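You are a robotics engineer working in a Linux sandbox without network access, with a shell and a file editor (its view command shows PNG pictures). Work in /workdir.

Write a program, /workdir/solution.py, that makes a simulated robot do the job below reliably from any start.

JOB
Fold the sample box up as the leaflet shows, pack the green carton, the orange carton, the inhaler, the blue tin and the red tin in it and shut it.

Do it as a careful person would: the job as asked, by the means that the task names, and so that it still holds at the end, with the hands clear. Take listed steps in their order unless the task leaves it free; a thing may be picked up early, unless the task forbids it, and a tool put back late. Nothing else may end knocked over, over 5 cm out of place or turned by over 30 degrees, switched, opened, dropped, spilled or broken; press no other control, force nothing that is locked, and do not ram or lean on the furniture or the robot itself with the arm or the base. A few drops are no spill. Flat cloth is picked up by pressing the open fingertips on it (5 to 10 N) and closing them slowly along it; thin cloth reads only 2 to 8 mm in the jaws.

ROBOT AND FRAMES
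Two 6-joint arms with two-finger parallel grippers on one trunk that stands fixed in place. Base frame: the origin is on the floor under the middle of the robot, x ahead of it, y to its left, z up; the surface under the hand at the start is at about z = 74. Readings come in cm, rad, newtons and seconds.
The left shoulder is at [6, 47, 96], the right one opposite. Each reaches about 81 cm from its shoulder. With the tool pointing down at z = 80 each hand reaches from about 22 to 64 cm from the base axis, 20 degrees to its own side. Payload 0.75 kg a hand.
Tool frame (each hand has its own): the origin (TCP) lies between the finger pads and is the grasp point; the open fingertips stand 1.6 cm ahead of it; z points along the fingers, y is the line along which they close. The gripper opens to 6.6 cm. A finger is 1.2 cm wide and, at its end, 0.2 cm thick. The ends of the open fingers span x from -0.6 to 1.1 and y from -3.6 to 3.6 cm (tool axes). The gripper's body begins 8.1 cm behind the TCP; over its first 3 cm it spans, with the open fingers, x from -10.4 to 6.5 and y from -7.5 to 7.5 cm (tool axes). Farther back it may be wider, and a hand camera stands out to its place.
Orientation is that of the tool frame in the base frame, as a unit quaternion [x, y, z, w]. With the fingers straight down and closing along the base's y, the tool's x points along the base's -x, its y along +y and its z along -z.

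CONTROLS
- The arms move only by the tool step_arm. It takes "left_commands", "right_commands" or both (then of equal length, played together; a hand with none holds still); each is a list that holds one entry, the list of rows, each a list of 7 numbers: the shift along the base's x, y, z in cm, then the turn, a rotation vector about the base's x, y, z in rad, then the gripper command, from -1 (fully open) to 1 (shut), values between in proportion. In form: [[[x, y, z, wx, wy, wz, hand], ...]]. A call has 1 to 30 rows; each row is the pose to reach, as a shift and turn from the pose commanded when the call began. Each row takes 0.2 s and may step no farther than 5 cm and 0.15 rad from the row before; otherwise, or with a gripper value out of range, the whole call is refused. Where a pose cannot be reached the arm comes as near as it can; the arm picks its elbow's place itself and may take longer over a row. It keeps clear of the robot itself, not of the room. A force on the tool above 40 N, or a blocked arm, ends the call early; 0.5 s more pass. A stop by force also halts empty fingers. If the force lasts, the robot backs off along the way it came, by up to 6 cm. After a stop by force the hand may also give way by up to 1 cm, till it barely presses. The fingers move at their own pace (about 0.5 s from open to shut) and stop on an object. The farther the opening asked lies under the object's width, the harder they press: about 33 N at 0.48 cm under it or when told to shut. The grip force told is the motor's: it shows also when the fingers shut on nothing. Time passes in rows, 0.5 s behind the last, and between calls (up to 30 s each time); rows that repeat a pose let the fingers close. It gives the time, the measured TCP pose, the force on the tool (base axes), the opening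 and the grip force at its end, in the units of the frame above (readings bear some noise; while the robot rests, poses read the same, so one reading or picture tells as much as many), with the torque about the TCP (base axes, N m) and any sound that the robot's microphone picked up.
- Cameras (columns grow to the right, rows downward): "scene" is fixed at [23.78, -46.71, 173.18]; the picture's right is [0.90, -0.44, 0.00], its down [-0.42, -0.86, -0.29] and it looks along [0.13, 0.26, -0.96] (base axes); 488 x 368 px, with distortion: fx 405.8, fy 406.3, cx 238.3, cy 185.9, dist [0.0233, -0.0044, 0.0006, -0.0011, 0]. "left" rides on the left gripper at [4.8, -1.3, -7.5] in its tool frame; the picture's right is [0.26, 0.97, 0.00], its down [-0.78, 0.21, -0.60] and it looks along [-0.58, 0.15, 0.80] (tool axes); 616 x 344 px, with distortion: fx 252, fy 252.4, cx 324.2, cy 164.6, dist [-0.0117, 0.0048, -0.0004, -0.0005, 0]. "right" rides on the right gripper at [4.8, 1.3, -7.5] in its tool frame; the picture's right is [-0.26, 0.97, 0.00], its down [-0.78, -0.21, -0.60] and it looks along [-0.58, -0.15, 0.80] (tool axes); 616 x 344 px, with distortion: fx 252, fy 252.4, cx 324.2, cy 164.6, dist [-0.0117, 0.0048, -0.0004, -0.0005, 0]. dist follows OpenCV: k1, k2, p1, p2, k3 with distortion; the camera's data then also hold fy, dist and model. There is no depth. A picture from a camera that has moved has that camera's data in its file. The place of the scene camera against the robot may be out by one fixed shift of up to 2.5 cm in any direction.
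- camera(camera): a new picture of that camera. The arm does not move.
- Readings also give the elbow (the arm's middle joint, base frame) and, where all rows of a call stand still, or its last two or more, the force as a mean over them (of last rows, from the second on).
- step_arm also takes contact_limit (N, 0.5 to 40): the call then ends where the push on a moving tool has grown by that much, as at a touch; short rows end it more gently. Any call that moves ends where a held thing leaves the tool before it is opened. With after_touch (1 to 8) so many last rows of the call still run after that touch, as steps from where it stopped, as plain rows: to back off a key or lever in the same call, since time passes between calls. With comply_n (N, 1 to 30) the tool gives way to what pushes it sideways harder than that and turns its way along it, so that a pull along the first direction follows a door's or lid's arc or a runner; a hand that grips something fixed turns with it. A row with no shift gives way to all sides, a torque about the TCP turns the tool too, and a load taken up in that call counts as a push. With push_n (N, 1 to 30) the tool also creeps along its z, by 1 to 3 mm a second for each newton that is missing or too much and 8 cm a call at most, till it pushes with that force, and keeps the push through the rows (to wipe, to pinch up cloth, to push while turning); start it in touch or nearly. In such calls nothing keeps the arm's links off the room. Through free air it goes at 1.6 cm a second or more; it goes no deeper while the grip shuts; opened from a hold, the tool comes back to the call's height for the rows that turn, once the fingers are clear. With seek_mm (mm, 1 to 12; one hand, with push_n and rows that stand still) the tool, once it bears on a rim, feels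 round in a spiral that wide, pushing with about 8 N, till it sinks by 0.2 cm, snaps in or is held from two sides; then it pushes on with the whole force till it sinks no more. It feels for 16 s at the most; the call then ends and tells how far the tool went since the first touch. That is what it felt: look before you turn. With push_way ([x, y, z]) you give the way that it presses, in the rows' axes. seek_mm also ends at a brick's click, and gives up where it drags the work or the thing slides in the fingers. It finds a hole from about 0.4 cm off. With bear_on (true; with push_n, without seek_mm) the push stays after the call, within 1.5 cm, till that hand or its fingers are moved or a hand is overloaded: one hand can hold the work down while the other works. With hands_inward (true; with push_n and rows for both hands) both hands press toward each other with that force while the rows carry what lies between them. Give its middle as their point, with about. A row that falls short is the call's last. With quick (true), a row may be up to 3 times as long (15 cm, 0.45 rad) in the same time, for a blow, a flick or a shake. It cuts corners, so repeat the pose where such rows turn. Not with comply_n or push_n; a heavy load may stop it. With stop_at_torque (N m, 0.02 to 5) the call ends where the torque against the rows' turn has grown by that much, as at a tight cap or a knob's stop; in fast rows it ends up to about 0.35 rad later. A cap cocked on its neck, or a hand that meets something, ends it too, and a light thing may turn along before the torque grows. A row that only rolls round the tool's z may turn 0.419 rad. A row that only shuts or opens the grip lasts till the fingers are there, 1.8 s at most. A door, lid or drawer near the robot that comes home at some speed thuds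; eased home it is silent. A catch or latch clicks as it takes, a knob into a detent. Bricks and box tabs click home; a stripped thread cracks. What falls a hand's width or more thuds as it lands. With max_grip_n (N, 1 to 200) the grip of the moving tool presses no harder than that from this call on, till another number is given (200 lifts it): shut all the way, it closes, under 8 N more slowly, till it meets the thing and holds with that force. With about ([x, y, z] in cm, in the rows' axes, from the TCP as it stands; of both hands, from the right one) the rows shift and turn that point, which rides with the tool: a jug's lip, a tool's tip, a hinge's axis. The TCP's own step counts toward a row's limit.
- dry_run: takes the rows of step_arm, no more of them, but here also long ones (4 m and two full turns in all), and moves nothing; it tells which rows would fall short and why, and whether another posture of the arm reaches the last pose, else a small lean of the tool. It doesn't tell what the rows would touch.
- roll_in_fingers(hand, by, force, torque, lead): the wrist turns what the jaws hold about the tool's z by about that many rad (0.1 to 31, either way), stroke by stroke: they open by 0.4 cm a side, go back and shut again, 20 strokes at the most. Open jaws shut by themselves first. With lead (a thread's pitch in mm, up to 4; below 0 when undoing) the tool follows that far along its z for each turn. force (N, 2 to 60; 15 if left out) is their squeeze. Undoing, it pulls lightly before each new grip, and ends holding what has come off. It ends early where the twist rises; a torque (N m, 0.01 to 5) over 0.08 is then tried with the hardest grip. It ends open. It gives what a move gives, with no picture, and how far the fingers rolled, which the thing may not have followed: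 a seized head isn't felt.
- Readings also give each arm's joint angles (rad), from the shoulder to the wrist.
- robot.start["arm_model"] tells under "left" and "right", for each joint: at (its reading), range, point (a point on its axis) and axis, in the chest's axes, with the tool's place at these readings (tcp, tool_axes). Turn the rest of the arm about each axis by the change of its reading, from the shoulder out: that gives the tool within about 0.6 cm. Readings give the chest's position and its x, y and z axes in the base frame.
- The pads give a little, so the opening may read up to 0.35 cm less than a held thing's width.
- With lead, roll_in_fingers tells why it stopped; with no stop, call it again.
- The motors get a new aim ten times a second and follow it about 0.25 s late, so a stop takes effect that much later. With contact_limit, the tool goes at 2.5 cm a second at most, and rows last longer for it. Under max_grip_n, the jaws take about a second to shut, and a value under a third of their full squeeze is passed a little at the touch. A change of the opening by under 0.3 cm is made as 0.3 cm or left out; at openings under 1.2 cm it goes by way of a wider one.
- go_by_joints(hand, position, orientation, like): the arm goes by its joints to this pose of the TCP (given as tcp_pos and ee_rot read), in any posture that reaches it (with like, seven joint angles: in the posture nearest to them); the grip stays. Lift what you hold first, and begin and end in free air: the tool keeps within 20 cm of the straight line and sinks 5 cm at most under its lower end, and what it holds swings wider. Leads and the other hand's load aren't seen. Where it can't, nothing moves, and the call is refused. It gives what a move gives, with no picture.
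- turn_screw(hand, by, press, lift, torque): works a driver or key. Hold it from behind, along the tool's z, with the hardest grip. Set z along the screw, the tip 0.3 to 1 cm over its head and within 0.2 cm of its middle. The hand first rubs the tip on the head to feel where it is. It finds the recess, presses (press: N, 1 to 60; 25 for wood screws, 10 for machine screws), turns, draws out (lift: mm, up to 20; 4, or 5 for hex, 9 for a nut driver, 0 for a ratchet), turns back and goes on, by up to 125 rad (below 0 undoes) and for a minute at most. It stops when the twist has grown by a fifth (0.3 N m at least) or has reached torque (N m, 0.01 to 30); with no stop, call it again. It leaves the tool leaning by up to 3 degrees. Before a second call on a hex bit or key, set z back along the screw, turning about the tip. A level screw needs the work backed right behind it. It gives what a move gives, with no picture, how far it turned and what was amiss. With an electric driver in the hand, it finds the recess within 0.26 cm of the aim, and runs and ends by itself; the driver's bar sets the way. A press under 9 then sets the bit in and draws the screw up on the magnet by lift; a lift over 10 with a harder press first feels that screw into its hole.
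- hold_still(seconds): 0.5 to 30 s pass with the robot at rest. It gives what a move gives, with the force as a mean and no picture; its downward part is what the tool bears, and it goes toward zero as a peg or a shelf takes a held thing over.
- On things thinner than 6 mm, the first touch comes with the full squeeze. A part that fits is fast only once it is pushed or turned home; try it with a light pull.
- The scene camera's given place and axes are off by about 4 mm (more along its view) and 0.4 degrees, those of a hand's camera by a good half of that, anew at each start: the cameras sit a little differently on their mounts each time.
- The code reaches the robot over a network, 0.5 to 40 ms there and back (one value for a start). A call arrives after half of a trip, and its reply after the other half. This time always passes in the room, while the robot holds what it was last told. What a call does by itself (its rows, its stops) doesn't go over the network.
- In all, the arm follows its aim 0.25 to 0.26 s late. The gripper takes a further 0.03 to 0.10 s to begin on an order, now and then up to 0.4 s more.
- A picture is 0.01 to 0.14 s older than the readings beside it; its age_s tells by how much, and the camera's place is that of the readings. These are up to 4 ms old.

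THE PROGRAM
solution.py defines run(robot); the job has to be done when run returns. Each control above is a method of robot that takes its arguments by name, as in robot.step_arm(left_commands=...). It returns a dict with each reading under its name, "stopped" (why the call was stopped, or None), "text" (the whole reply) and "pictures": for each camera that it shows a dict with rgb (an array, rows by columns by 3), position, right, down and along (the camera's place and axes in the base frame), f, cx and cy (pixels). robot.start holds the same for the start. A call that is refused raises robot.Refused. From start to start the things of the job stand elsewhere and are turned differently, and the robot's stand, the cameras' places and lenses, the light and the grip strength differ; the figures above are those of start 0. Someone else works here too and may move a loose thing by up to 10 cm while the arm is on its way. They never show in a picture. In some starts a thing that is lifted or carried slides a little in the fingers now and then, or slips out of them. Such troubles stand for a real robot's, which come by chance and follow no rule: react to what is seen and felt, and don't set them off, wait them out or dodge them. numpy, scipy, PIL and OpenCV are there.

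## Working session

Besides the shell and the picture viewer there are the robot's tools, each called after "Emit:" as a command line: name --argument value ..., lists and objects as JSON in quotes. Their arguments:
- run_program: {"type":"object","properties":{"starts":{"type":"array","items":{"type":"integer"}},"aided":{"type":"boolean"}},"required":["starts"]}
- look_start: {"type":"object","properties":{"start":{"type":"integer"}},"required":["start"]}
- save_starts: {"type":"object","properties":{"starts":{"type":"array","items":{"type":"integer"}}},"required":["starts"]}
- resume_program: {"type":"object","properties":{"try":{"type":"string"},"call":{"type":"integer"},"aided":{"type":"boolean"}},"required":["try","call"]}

Start 0 reads:
t: 0.0
left_tcp_pos: [33.84, 10.01, 101.62]
left_ee_rot: [0.002, 1.0, 0.007, -0.005]
left_wrist_force: [-0.1, 0.1, 0.2]
left_moment: [-0.06, -0.04, -0.03]
left_gripper_width: 6.61
left_grip_force: 0.0
left_joint angles: [0.925, 0.379, 0.0, 1.194, 0.0, 1.587, 0.922]
left_elbow: [16.0, 33.68, 121.72]
right_tcp_pos: [36.48, -20.29, 104.57]
right_ee_rot: [-0.002, 1.0, -0.005, -0.005]
right_wrist_force: [0.2, 0.1, -0.3]
right_moment: [0.04, 0.0, 0.03]
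right_gripper_width: 6.61
right_grip_force: 0.1
right_joint angles: [0.721, 0.166, 0.0, 1.407, 0.0, 1.585, 0.716]
right_elbow: [14.12, -39.91, 124.6]
chest position: [0.0, 0.0, 95.98]
chest axes: [[1.0, -0.0002, 0.0], [0.0002, 1.0, 0.0], [0.0, 0.0, 1.0]]
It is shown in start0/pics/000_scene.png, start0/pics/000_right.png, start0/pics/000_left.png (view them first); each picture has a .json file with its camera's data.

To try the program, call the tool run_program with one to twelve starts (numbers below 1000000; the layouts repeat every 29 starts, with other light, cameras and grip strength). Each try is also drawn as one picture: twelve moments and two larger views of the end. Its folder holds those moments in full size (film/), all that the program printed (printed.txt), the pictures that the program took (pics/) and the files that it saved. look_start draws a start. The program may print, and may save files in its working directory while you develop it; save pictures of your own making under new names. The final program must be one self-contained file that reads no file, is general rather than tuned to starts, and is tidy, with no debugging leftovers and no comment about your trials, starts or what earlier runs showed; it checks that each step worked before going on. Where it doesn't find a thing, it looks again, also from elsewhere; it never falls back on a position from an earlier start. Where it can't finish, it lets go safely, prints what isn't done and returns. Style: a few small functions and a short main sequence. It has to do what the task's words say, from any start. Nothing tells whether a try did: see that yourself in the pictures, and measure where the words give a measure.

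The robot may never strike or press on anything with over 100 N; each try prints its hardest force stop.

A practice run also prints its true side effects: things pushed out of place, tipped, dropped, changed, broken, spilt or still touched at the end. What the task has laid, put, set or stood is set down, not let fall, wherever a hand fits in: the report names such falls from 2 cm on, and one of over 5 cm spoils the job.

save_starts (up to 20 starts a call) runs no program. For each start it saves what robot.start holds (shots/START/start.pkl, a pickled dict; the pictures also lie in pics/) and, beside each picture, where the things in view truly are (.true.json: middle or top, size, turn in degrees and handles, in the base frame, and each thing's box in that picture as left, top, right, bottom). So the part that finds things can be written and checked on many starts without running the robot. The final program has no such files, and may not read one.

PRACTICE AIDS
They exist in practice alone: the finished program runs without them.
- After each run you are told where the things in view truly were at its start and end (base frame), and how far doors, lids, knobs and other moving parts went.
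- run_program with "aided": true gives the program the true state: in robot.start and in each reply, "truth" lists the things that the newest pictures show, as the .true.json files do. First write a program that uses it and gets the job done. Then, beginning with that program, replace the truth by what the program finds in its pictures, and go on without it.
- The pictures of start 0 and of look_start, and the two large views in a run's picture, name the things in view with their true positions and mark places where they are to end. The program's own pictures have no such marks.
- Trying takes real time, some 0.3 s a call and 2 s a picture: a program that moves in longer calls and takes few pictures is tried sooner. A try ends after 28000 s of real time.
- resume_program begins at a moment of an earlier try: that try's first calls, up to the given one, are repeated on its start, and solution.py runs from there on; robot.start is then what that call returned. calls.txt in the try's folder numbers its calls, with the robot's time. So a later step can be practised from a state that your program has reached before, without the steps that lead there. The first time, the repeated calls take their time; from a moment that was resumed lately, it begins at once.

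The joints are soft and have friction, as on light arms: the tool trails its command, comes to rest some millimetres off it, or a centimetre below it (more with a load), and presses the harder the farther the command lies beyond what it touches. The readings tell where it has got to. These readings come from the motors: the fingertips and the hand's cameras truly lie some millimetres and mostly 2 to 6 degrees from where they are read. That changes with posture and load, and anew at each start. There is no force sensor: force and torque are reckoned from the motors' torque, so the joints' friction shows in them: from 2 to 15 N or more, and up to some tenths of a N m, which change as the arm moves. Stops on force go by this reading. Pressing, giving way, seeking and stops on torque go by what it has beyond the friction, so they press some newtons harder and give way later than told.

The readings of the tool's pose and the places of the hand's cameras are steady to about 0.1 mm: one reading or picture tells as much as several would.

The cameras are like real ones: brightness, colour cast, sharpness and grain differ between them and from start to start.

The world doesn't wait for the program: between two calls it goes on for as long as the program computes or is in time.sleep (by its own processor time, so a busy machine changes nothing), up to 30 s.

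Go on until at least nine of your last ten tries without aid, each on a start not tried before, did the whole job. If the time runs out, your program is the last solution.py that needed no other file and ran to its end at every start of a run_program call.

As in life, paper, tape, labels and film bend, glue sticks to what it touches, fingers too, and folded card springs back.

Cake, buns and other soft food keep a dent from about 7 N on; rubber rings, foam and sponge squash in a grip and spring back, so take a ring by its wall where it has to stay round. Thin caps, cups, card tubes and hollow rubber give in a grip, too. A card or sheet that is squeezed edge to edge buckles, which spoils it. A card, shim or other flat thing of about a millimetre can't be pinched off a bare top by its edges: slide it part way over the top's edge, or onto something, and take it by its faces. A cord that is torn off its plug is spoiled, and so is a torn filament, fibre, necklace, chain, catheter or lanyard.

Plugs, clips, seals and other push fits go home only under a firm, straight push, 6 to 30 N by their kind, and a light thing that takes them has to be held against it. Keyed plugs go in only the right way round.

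```bash
cd /workdir; ls -laR . | head -50; cat start0/pics/*.json; nproc; free -g; python3 -V; pip list 2>/dev/null
```

```text
.:
total 16
drwxr-xr-x  4 agent agent 4096 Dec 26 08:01 .
drwxr-xr-x 22 root  root  4096 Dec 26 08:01 ..
drwxr-xr-x  2 agent agent 4096 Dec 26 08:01 pics
drwxr-xr-x  3 agent agent 4096 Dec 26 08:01 start0

./pics:
total 8
drwxr-xr-x 2 agent agent 4096 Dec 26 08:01 .
drwxr-xr-x 4 agent agent 4096 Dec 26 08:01 ..

./start0:
total 12
drwxr-xr-x 3 agent agent 4096 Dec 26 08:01 .
drwxr-xr-x 4 agent agent 4096 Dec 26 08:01 ..
drwxr-xr-x 2 agent agent 4096 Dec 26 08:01 pics

./start0/pics:
total 896
drwxr-xr-x 2 agent agent   4096 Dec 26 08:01 .
drwxr-xr-x 3 agent agent   4096 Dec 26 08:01 ..
-rw-r--r-- 1 agent agent    273 Jan  1  1970 000_left.json
-rw-r--r-- 1 agent agent 326445 Jan  1  1970 000_left.png
-rw-r--r-- 1 agent agent    279 Jan  1  1970 000_right.json
-rw-r--r-- 1 agent agent 305587 Jan  1  1970 000_right.png
-rw-r--r-- 1 agent agent    275 Jan  1  1970 000_scene.json
-rw-r--r-- 1 agent agent 259298 Jan  1  1970 000_scene.png
{"position": [29.22, 8.74, 109.2], "right": [-0.2525, 0.9675, 0.0157], "down": [0.7828, 0.1947, 0.591], "along": [0.5687, 0.1615, -0.8065], "f": 252.0, "cx": 324.2, "cy": 164.6, "fy": 252.4, "dist": [-0.0117, 0.0048, -0.0004, -0.0005, 0], "model": "radial", "age_s": 0.114}{"position": [31.78, -19.03, 112.07], "right": [0.2528, 0.9675, -0.0128], "down": [0.7828, -0.1967, 0.5904], "along": [0.5686, -0.1592, -0.8071], "f": 252.0, "cx": 324.2, "cy": 164.6, "fy": 252.4, "dist": [-0.0117, 0.0048, -0.0004, -0.0005, 0], "model": "radial", "age_s": 0.108}{"position": [23.78, -46.71, 173.18], "right": [0.8987, -0.4385, 0.0], "down": [-0.4196, -0.8598, -0.291], "along": [0.1276, 0.2616, -0.9567], "f": 405.8, "cx": 238.3, "cy":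 185.9, "fy": 406.3, "dist": [0.0233, -0.0044, 0.0006, -0.0011, 0], "model": "radial", "age_s": 0.119}2
               total        used        free      shared  buff/cache   available
Mem:               3           0           3           0           0           3
Swap:              0           0           0
Python 3.13.15
```

View /workdir/start0/pics/000_scene.png

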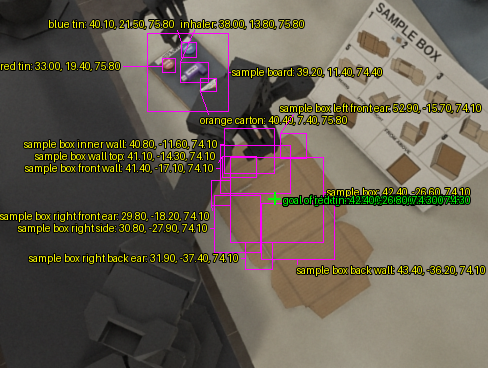

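View /workdir/start0/pics/000_right.png

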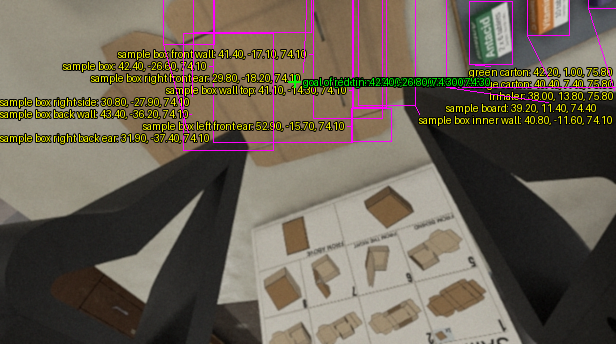

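View /workdir/start0/pics/000_left.png

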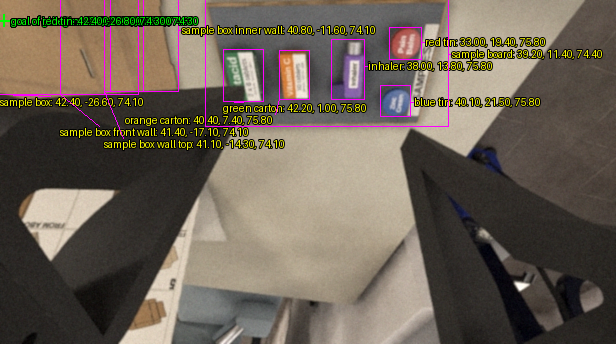

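Emit:
save_starts --starts '[0,1,2,3,4,5,6,7,8,9,10,11,12,13,14,15,16,17,18,19]'

```text
shots/0: start.pkl, pics/000_scene.true.json, pics/000_right.true.json, pics/000_left.true.json
shots/1: start.pkl, pics/000_scene.true.json, pics/000_right.true.json, pics/000_left.true.json
shots/2: start.pkl, pics/000_scene.true.json, pics/000_right.true.json, pics/000_left.true.json
shots/3: start.pkl, pics/000_scene.true.json, pics/000_right.true.json, pics/000_left.true.json
shots/4: start.pkl, pics/000_scene.true.json, pics/000_right.true.json, pics/000_left.true.json
shots/5: start.pkl, pics/000_scene.true.json, pics/000_right.true.json, pics/000_left.true.json
shots/6: start.pkl, pics/000_scene.true.json, pics/000_right.true.json, pics/000_left.true.json
shots/7: start.pkl, pics/000_scene.true.json, pics/000_right.true.json, pics/000_left.true.json
shots/8: start.pkl, pics/000_scene.true.json, pics/000_right.true.json, pics/000_left.true.json
shots/9: start.pkl, pics/000_scene.true.json, pics/000_right.true.json, pics/000_left.true.json
shots/10: start.pkl, pics/000_scene.true.json, pics/000_right.true.json, pics/000_left.true.json
shots/11: start.pkl, pics/000_scene.true.json, pics/000_right.true.json, pics/000_left.true.json
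shots/12: start.pkl, pics/000_scene.true.json, pics/000_right.true.json, pics/000_left.true.json
shots/13: start.pkl, pics/000_scene.true.json, pics/000_right.true.json, pics/000_left.true.json
shots/14: start.pkl, pics/000_scene.true.json, pics/000_right.true.json, pics/000_left.true.json
shots/15: start.pkl, pics/000_scene.true.json, pics/000_right.true.json, pics/000_left.true.json
shots/16: start.pkl, pics/000_scene.true.json, pics/000_right.true.json, pics/000_left.true.json
shots/17: start.pkl, pics/000_scene.true.json, pics/000_right.true.json, pics/000_left.true.json
shots/18: start.pkl, pics/000_scene.true.json, pics/000_right.true.json, pics/000_left.true.json
shots/19: start.pkl, pics/000_scene.true.json, pics/000_right.true.json, pics/000_left.true.json
```

```bash
cd /workdir; ls -R shots | head -40; ls pics | head; python3 -c "
import numpy, scipy, cv2, PIL; print(numpy.__version__, scipy.__version__, cv2.__version__, PIL.__version__)
import matplotlib"
```

```text
shots:
0
1
10
11
12
13
14
15
16
17
18
19
2
3
4
5
6
7
8
9

shots/0:
pics
start.pkl

shots/0/pics:
000_left.json
000_left.png
000_left.true.json
000_right.json
000_right.png
000_right.true.json
000_scene.json
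000_scene.png
000_scene.true.json

shots/1:
pics
start.pkl
2.3.5 1.16.1 4.12.0 12.3.0Traceback (most recent call last):
  File "<string>", line 3, in <module>
    import matplotlib
ModuleNotFoundError: No module named 'matplotlib'
```

```bash
cd /workdir; python3 -c "
import json,pickle
for c in ['scene','right','left']:
    d=json.load(open(f'shots/0/pics/000_{c}.true.json'))
    print(c)
    if isinstance(d,dict):
        for k,v in d.items(): print(k,v)
    else:
        for v in d: print(v)
s=pickle.load(open('shots/0/start.pkl','rb'))
for k,v in s.items():
    if k!='pictures': print(k,v)
print({k:(v if k!='rgb' else v.shape) for k,v in s['pictures']['left'].items()})
"
```

```text
scene
time_s 0.0
things [{'name': 'sample box', 'centre': [42.4, -26.6, 74.1], 'size': [18.3, 14.3, 0.3], 'yaw': -174.0, 'tilt': 0, 'foot_top_z': [74.0, 74.3], 'box': [230, 157, 323, 242]}, {'name': 'green carton', 'centre': [42.2, 1.0, 75.8], 'size': [6.2, 3.6, 1.8], 'yaw': -164.0, 'tilt': 0, 'foot_top_z': [74.9, 76.7]}, {'name': 'sample box inside', 'top': [42.4, -26.8, 74.3], 'size': [15.6, 10.6], 'yaw': -174.0}, {'name': 'orange carton', 'centre': [40.4, 7.4, 75.8], 'size': [5.6, 3.2, 1.8], 'yaw': -164.0, 'tilt': 0, 'foot_top_z': [74.9, 76.7], 'box': [200, 78, 216, 91]}, {'name': 'inhaler', 'centre': [38.0, 13.8, 75.8], 'size': [7.1, 4.0, 1.9], 'yaw': -164.0, 'tilt': 0, 'foot_top_z': [74.9, 76.8], 'box': [180, 62, 208, 82]}, {'name': 'blue tin', 'centre': [40.1, 21.5, 75.8], 'size': [3.8, 3.8, 1.8], 'yaw': -164.0, 'tilt': 0, 'foot_top_z': [74.9, 76.7], 'box': [181, 42, 196, 57]}, {'name': 'red tin', 'centre': [33.0, 19.4, 75.8], 'size': [3.4, 3.4, 1.8], 'yaw': -164.0, 'tilt': 0, 'foot_top_z': [74.9, 76.7], 'box': [162, 58, 175, 72]}, {'name': 'sample board', 'centre': [39.2, 11.4, 74.4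], 'size': [16.0, 28.0, 0.9], 'yaw': -164.0, 'tilt': 0, 'foot_top_z': [74.0, 74.9], 'box': [147, 33, 228, 111]}, {'name': 'sample box front wall', 'centre': [41.4, -17.1, 74.1], 'moves': 'turns', 'axis': [0.99, 0.11, 0.0], 'pivot': [41.6, -19.5, 74.1], 'now': -0.0, 'shut_open': [90.0, 0.0], 'box': [220, 145, 290, 193]}, {'name': 'sample box right front ear', 'centre': [29.8, -18.2, 74.1], 'handles': [[30.0, -15.9, 74.1]], 'moves': 'turns', 'axis': [0.99, 0.11, 0.0], 'pivot': [30.1, -21.1, 74.1], 'now': -0.0, 'shut_open': [90.0, 0.0], 'box': [211, 180, 230, 205]}, {'name': 'sample box wall top', 'centre': [41.1, -14.3, 74.1], 'moves': 'turns', 'axis': [0.99, 0.11, 0.0], 'pivot': [41.1, -14.6, 74.1], 'now': -0.0, 'shut_open': [90.0, 0.0], 'box': [222, 156, 256, 177]}, {'name': 'sample box inner wall', 'centre': [40.8, -11.6, 74.1], 'handles': [[40.6, -10.0, 74.1]], 'moves': 'turns', 'axis': [0.99, 0.11, 0.0], 'pivot': [41.0, -14.0, 74.1], 'now': 0.0, 'shut_open': [90.0, 0.0], 'box': [224, 128, 274, 173]}, {'name': 'sample box right side', 'centre': [30.8, -27.9, 74.1], 'moves': 'turns', 'axis': [-0.11, 0.99, 0.0], 'pivot': [33.3, -27.6, 74.1], 'now': 0.0, 'shut_open': [90.0, 0.0], 'box': [214, 195, 260, 252]}, {'name': 'sample box left front ear', 'centre': [52.9, -15.7, 74.1], 'handles': [[51.6, -13.5, 74.1]], 'moves': 'turns', 'axis': [0.99, 0.11, 0.0], 'pivot': [53.3, -18.6, 74.1], 'now': -0.0, 'shut_open': [90.0, 0.0], 'box': [280, 133, 306, 158]}, {'name': 'sample box back wall', 'centre': [43.4, -36.2, 74.1], 'moves': 'turns', 'axis': [-0.99, -0.11, 0.0], 'pivot': [43.2, -33.8, 74.1], 'now': -0.0, 'shut_open': [90.0, 0.0], 'box': [261, 203, 334, 259]}, {'name': 'sample box right back ear', 'centre': [31.9, -37.4, 74.1], 'handles': [[32.5, -39.4, 74.1]], 'moves': 'turns',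 'axis': [-0.99, -0.11, 0.0], 'pivot': [31.5, -34.7, 74.1], 'now': 0.0, 'shut_open': [90.0, 0.0], 'box': [245, 242, 272, 269]}]
right
time_s 0.0
things [{'name': 'sample box', 'centre': [42.4, -26.6, 74.1], 'size': [18.3, 14.3, 0.3], 'yaw': -174.0, 'tilt': 0, 'foot_top_z': [74.0, 74.3], 'box': [213, -11, 352, 142]}, {'name': 'green carton', 'centre': [42.2, 1.0, 75.8], 'size': [6.2, 3.6, 1.8], 'yaw': -164.0, 'tilt': 0, 'foot_top_z': [74.9, 76.7], 'box': [469, 1, 512, 64]}, {'name': 'sample box inside', 'top': [42.4, -26.8, 74.3], 'size': [15.6, 10.6], 'yaw': -174.0}, {'name': 'orange carton', 'centre': [40.4, 7.4, 75.8], 'size': [5.6, 3.2, 1.8], 'yaw': -164.0, 'tilt': 0, 'foot_top_z': [74.9, 76.7], 'box': [527, -19, 569, 35]}, {'name': 'inhaler', 'centre': [38.0, 13.8, 75.8], 'size': [7.1, 4.0, 1.9], 'yaw': -164.0, 'tilt': 0, 'foot_top_z': [74.9, 76.8], 'box': [588, -19, 640, 8]}, {'name': 'blue tin', 'centre': [40.1, 21.5, 75.8], 'size': [3.8, 3.8, 1.8], 'yaw': -164.0, 'tilt': 0, 'foot_top_z': [74.9, 76.7]}, {'name': 'red tin', 'centre': [33.0, 19.4, 75.8], 'size': [3.4, 3.4, 1.8], 'yaw': -164.0, 'tilt': 0, 'foot_top_z': [74.9, 76.7]}, {'name': 'sample board', 'centre': [39.2, 11.4, 74.4], 'size': [16.0, 28.0, 0.9], 'yaw': -164.0, 'tilt': 0, 'foot_top_z': [74.0, 74.9], 'box': [446, -20, 650, 87]}, {'name': 'sample box front wall', 'centre': [41.4, -17.1, 74.1], 'moves': 'turns', 'axis': [0.99, 0.11, 0.0], 'pivot': [41.6, -19.5, 74.1], 'now': -0.0, 'shut_open': [90.0, 0.0], 'box': [313, -19, 382, 118]}, {'name': 'sample box right front ear', 'centre': [29.8, -18.2, 74.1], 'handles': [[30.0, -15.9, 74.1]], 'moves': 'turns', 'axis': [0.99, 0.11, 0.0], 'pivot': [30.1, -21.1, 74.1], 'now': -0.0, 'shut_open': [90.0, 0.0], 'box': [307, -19, 325, -12]}, {'name': 'sample box wall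 top', 'centre': [41.1, -14.3, 74.1], 'moves': 'turns', 'axis': [0.99, 0.11, 0.0], 'pivot': [41.1, -14.6, 74.1], 'now': -0.0, 'shut_open': [90.0, 0.0], 'box': [353, -19, 386, 107]}, {'name': 'sample box inner wall', 'centre': [40.8, -11.6, 74.1], 'handles': [[40.6, -10.0, 74.1]], 'moves': 'turns', 'axis': [0.99, 0.11, 0.0], 'pivot': [41.0, -14.0, 74.1], 'now': 0.0, 'shut_open': [90.0, 0.0], 'box': [358, -19, 415, 105]}, {'name': 'sample box right side', 'centre': [30.8, -27.9, 74.1], 'moves': 'turns', 'axis': [-0.11, 0.99, 0.0], 'pivot': [33.3, -27.6, 74.1], 'now': 0.0, 'shut_open': [90.0, 0.0], 'box': [193, -19, 311, 32]}, {'name': 'sample box left front ear', 'centre': [52.9, -15.7, 74.1], 'handles': [[51.6, -13.5, 74.1]], 'moves': 'turns', 'axis': [0.99, 0.11, 0.0], 'pivot': [53.3, -18.6, 74.1], 'now': -0.0, 'shut_open': [90.0, 0.0], 'box': [351, 108, 391, 141]}, {'name': 'sample box back wall', 'centre': [43.4, -36.2, 74.1], 'moves': 'turns', 'axis': [-0.99, -0.11, 0.0], 'pivot': [43.2, -33.8, 74.1], 'now': -0.0, 'shut_open': [90.0, 0.0], 'box': [183, 33, 273, 150]}, {'name': 'sample box right back ear', 'centre': [31.9, -37.4, 74.1], 'handles': [[32.5, -39.4, 74.1]], 'moves': 'turns', 'axis': [-0.99, -0.11, 0.0], 'pivot': [31.5, -34.7, 74.1], 'now': 0.0, 'shut_open': [90.0, 0.0], 'box': [163, -8, 214, 44]}]
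left
time_s 0.0
things [{'name': 'sample box', 'centre': [42.4, -26.6, 74.1], 'size': [18.3, 14.3, 0.3], 'yaw': -174.0, 'tilt': 0, 'foot_top_z': [74.0, 74.3], 'box': [-3, -20, 104, 94]}, {'name': 'green carton', 'centre': [42.2, 1.0, 75.8], 'size': [6.2, 3.6, 1.8], 'yaw': -164.0, 'tilt': 0, 'foot_top_z': [74.9, 76.7], 'box': [223, 49, 263, 101]}, {'name': 'sample box inside', 'top': [42.4, -26.8, 74.3], 'size': [15.6, 10.6], 'yaw': -174.0}, {'name': 'orange carton', 'centre': [40.4, 7.4, 75.8], 'size': [5.6, 3.2, 1.8], 'yaw': -164.0, 'tilt': 0, 'foot_top_z': [74.9, 76.7], 'box': [279, 50, 309, 99]}, {'name': 'inhaler', 'centre': [38.0, 13.8, 75.8], 'size': [7.1, 4.0, 1.9], 'yaw': -164.0, 'tilt': 0, 'foot_top_z': [74.9, 76.8], 'box': [331, 39, 364, 99]}, {'name': 'blue tin', 'centre': [40.1, 21.5, 75.8], 'size': [3.8, 3.8, 1.8], 'yaw': -164.0, 'tilt': 0, 'foot_top_z': [74.9, 76.7], 'box': [380, 85, 410, 116]}, {'name': 'red tin', 'centre': [33.0, 19.4, 75.8], 'size': [3.4, 3.4, 1.8], 'yaw': -164.0, 'tilt': 0, 'foot_top_z': [74.9, 76.7], 'box': [389, 27, 421, 59]}, {'name': 'sample board', 'centre': [39.2, 11.4, 74.4], 'size': [16.0, 28.0, 0.9], 'yaw': -164.0, 'tilt': 0, 'foot_top_z': [74.0, 74.9], 'box': [205, -1, 448, 126]}, {'name': 'sample box front wall', 'centre': [41.4, -17.1, 74.1], 'moves': 'turns', 'axis': [0.99, 0.11, 0.0], 'pivot': [41.6, -19.5, 74.1], 'now': -0.0, 'shut_open': [90.0, 0.0], 'box': [60, -19, 138, 94]}, {'name': 'sample box right front ear', 'centre': [29.8, -18.2, 74.1], 'handles': [[30.0, -15.9, 74.1]], 'moves': 'turns', 'axis': [0.99, 0.11, 0.0], 'pivot': [30.1, -21.1, 74.1], 'now': -0.0, 'shut_open': [90.0, 0.0]}, {'name': 'sample box wall top', 'centre': [41.1, -14.3, 74.1], 'moves': 'turns', 'axis': [0.99, 0.11, 0.0], 'pivot': [41.1, -14.6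, 74.1], 'now': -0.0, 'shut_open': [90.0, 0.0], 'box': [104, -19, 143, 91]}, {'name': 'sample box inner wall', 'centre': [40.8, -11.6, 74.1], 'handles': [[40.6, -10.0, 74.1]], 'moves': 'turns', 'axis': [0.99, 0.11, 0.0], 'pivot': [41.0, -14.0, 74.1], 'now': 0.0, 'shut_open': [90.0, 0.0], 'box': [110, -19, 178, 91]}, {'name': 'sample box right side', 'centre': [30.8, -27.9, 74.1], 'moves': 'turns', 'axis': [-0.11, 0.99, 0.0], 'pivot': [33.3, -27.6, 74.1], 'now': 0.0, 'shut_open': [90.0, 0.0]}, {'name': 'sample box left front ear', 'centre': [52.9, -15.7, 74.1], 'handles': [[51.6, -13.5, 74.1]], 'moves': 'turns', 'axis': [0.99, 0.11, 0.0], 'pivot': [53.3, -18.6, 74.1], 'now': -0.0, 'shut_open': [90.0, 0.0]}, {'name': 'sample box back wall', 'centre': [43.4, -36.2, 74.1], 'moves': 'turns', 'axis': [-0.99, -0.11, 0.0], 'pivot': [43.2, -33.8, 74.1], 'now': -0.0, 'shut_open': [90.0, 0.0]}, {'name': 'sample box right back ear', 'centre': [31.9, -37.4, 74.1], 'handles': [[32.5, -39.4, 74.1]], 'moves': 'turns', 'axis': [-0.99, -0.11, 0.0], 'pivot': [31.5, -34.7, 74.1], 'now': 0.0, 'shut_open': [90.0, 0.0]}]
stopped None
text t: 0.0
left_tcp_pos: [33.84, 10.01, 101.62]
left_ee_rot: [0.002, 1.0, 0.007, -0.005]
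left_wrist_force: [-0.1, 0.1, 0.2]
left_moment: [-0.06, -0.04, -0.03]
left_gripper_width: 6.61
left_grip_force: 0.0
left_joint angles: [0.925, 0.379, 0.0, 1.194, 0.0, 1.587, 0.922]
left_elbow: [16.0, 33.68, 121.72]
right_tcp_pos: [36.48, -20.29, 104.57]
right_ee_rot: [-0.002, 1.0, -0.005, -0.005]
right_wrist_force: [0.2, 0.1, -0.3]
right_moment: [0.04, 0.0, 0.03]
right_gripper_width: 6.61
right_grip_force: 0.1
right_joint angles: [0.721, 0.166, 0.0, 1.407, 0.0, 1.585, 0.716]
right_elbow: [14.12, -39.91, 124.6]
chest position: [0.0, 0.0, 95.98]
chest axes: [[1.0, -0.0002, 0.0], [0.0002, 1.0, 0.0], [0.0, 0.0, 1.0]]
t 0.0
left_tcp_pos [33.84, 10.01, 101.62]
left_ee_rot [0.002, 1.0, 0.007, -0.005]
left_wrist_force [-0.1, 0.1, 0.2]
left_moment [-0.06, -0.04, -0.03]
left_gripper_width 6.61
left_grip_force 0.0
left_joint angles [0.925, 0.379, 0.0, 1.194, 0.0, 1.587, 0.922]
left_elbow [16.0, 33.68, 121.72]
right_tcp_pos [36.48, -20.29, 104.57]
right_ee_rot [-0.002, 1.0, -0.005, -0.005]
right_wrist_force [0.2, 0.1, -0.3]
right_moment [0.04, 0.0, 0.03]
right_gripper_width 6.61
right_grip_force 0.1
right_joint angles [0.721, 0.166, 0.0, 1.407, 0.0, 1.585, 0.716]
right_elbow [14.12, -39.91, 124.6]
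chest position [0.0, 0.0, 95.98]
chest axes [[1.0, -0.0002, 0.0], [0.0002, 1.0, 0.0], [0.0, 0.0, 1.0]]
arm_model {'left': {'at': [0.92537, 0.37943, 0.0, 1.19328, 0.00087, 1.58668, 0.92084], 'range': [[-3.05433, 3.05433], [-1.81514, 1.22173], [0.0, 0.0], [0.03491, 3.10669], [-3.05433, 3.05433], [-1.8326, 2.19911], [-3.05433, 3.05433]], 'point': [[6.0, 47.0, -4.8], [6.0, 47.0, 0.0], [6.0, 47.0, 0.0], [16.01, 33.7, 25.66], [28.04, 17.73, 25.62], [34.06, 9.74, 25.6], [33.94, 9.88, 15.13]], 'axis': [[0.0, 0.0, -1.0], [0.7989, 0.6015, 0.0], [0.0, 0.0, 0.0], [0.7989, 0.6015, 0.0], [-0.6015, 0.7989, 0.002], [0.7989, 0.6015, -0.0009], [0.0115, -0.0138, 0.9998]], 'slides': [False, False, False, False, False, False, False], 'tcp': [33.84, 10.01, 5.63], 'tool_axes': [[-0.9999, 0.0037, 0.0107], [0.0038, 0.9999, 0.0137], [-0.0107, 0.0138, -0.9998]]}, 'right': {'at': [0.7203, 0.16633, 0.0, 1.40674, -0.00017, 1.58424, 0.71628], 'range': [[-3.05433, 3.05433], [-1.81514, 1.22173], [0.0, 0.0], [0.03491, 3.10669], [-3.05433, 3.05433], [-1.8326, 2.19911], [-3.05433, 3.05433]], 'point': [[6.0, -47.0, -4.81], [6.0, -47.0, 0.0], [6.0, -47.0, 0.0], [14.15, -39.85, 28.6], [29.18, -26.66, 28.56], [36.7, -20.06, 28.53], [36.57, -20.17, 18.06]], 'axis': [[0.0, 0.0, 1.0], [-0.6596, 0.7516, 0.0], [0.0, 0.0, 0.0], [-0.6596, 0.7516, 0.0], [0.7516, 0.6596, -0.0022], [-0.6596, 0.7516, -0.0001], [-0.0117, -0.0104, -0.9999]], 'slides': [False, False, False, False, False, False, False], 'tcp': [36.47, -20.27, 8.56], 'tool_axes': [[-0.9999, -0.0031, 0.011], [-0.0032, 0.9999, -0.0104], [-0.0109, -0.0104, -0.9999]]}}
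{'position': array([ 29.22,   8.74, 109.2 ]), 'right': array([-0.2525,  0.9675,  0.0157]), 'down': array([0.7828, 0.1947, 0.591 ]), 'along': array([ 0.5687,  0.1615, -0.8065]), 'f': 252.0, 'cx': 324.2, 'cy': 164.6, 'fy': 252.4, 'dist': array([-0.0117,  0.0048, -0.0004, -0.0005,  0.    ]), 'model': 'radial', 'age_s': 0.114, 'rgb': (344, 616, 3)}
```

```bash
cd /workdir; python3 -c "
import cv2,numpy as np
ims=[cv2.imread(f'shots/{i}/pics/000_scene.png') for i in range(12)]
print([i.shape for i in ims])
ims=[cv2.resize(i,(488,368)) for i in ims]
m=np.vstack([np.hstack(ims[r*4:r*4+4]) for r in range(3)])
cv2.imwrite('m.png',m)
cv2.imwrite('s0.png',cv2.resize(ims[0],None,fx=3,fy=3,interpolation=cv2.INTER_CUBIC))
"
```

```text
[(368, 488, 3), (368, 488, 3), (368, 488, 3), (368, 488, 3), (368, 488, 3), (368, 488, 3), (368, 488, 3), (368, 488, 3), (368, 488, 3), (368, 488, 3), (368, 488, 3), (368, 488, 3)]
```

View /workdir/m.png

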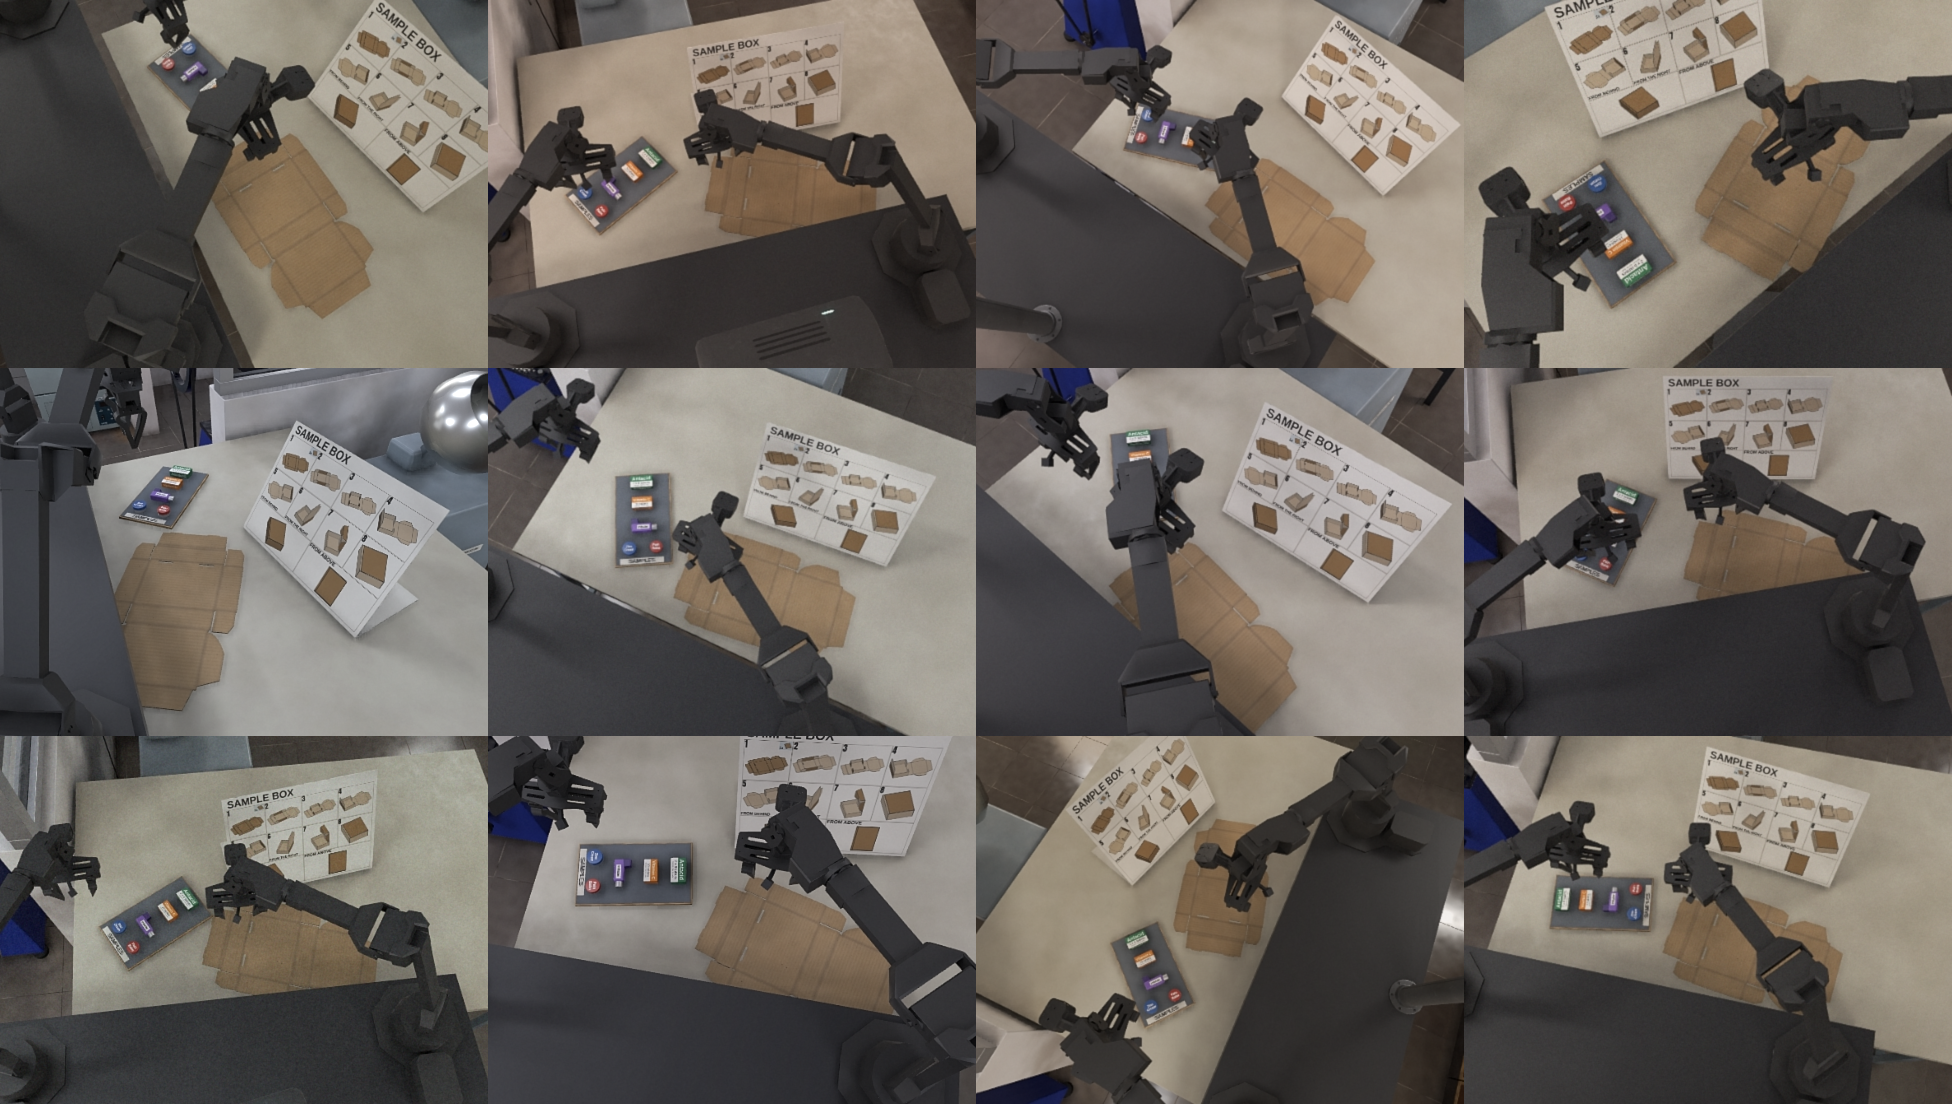

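View /workdir/s0.png

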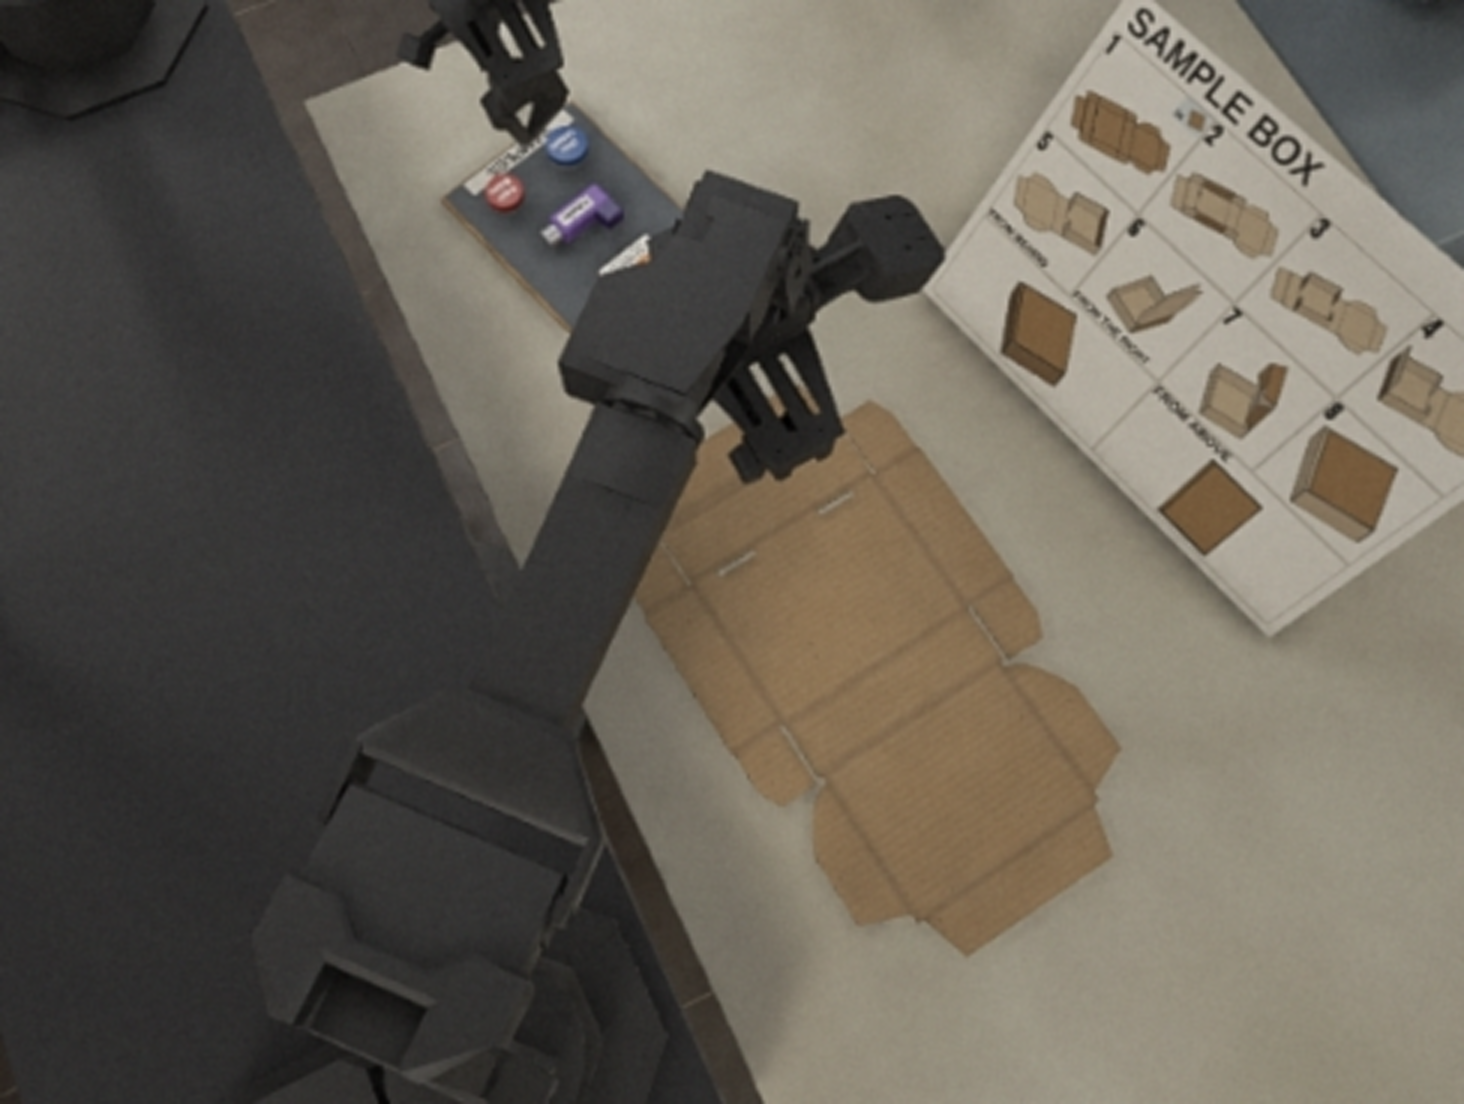

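Emit:
save_starts --starts '[20,21,22,23,24,25,26,27,28,29,30,31,32,33,34,35,36,37,38,39]'

```text
shots/20: start.pkl, pics/000_scene.true.json, pics/000_right.true.json, pics/000_left.true.json
shots/21: start.pkl, pics/000_scene.true.json, pics/000_right.true.json, pics/000_left.true.json
shots/22: start.pkl, pics/000_scene.true.json, pics/000_right.true.json, pics/000_left.true.json
shots/23: start.pkl, pics/000_scene.true.json, pics/000_right.true.json, pics/000_left.true.json
shots/24: start.pkl, pics/000_scene.true.json, pics/000_right.true.json, pics/000_left.true.json
shots/25: start.pkl, pics/000_scene.true.json, pics/000_right.true.json, pics/000_left.true.json
shots/26: start.pkl, pics/000_scene.true.json, pics/000_right.true.json, pics/000_left.true.json
shots/27: start.pkl, pics/000_scene.true.json, pics/000_right.true.json, pics/000_left.true.json
shots/28: start.pkl, pics/000_scene.true.json, pics/000_right.true.json, pics/000_left.true.json
shots/29: start.pkl, pics/000_scene.true.json, pics/000_right.true.json, pics/000_left.true.json
shots/30: start.pkl, pics/000_scene.true.json, pics/000_right.true.json, pics/000_left.true.json
shots/31: start.pkl, pics/000_scene.true.json, pics/000_right.true.json, pics/000_left.true.json
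shots/32: start.pkl, pics/000_scene.true.json, pics/000_right.true.json, pics/000_left.true.json
shots/33: start.pkl, pics/000_scene.true.json, pics/000_right.true.json, pics/000_left.true.json
shots/34: start.pkl, pics/000_scene.true.json, pics/000_right.true.json, pics/000_left.true.json
shots/35: start.pkl, pics/000_scene.true.json, pics/000_right.true.json, pics/000_left.true.json
shots/36: start.pkl, pics/000_scene.true.json, pics/000_right.true.json, pics/000_left.true.json
shots/37: start.pkl, pics/000_scene.true.json, pics/000_right.true.json, pics/000_left.true.json
shots/38: start.pkl, pics/000_scene.true.json, pics/000_right.true.json, pics/000_left.true.json
shots/39: start.pkl, pics/000_scene.true.json, pics/000_right.true.json, pics/000_left.true.json
```

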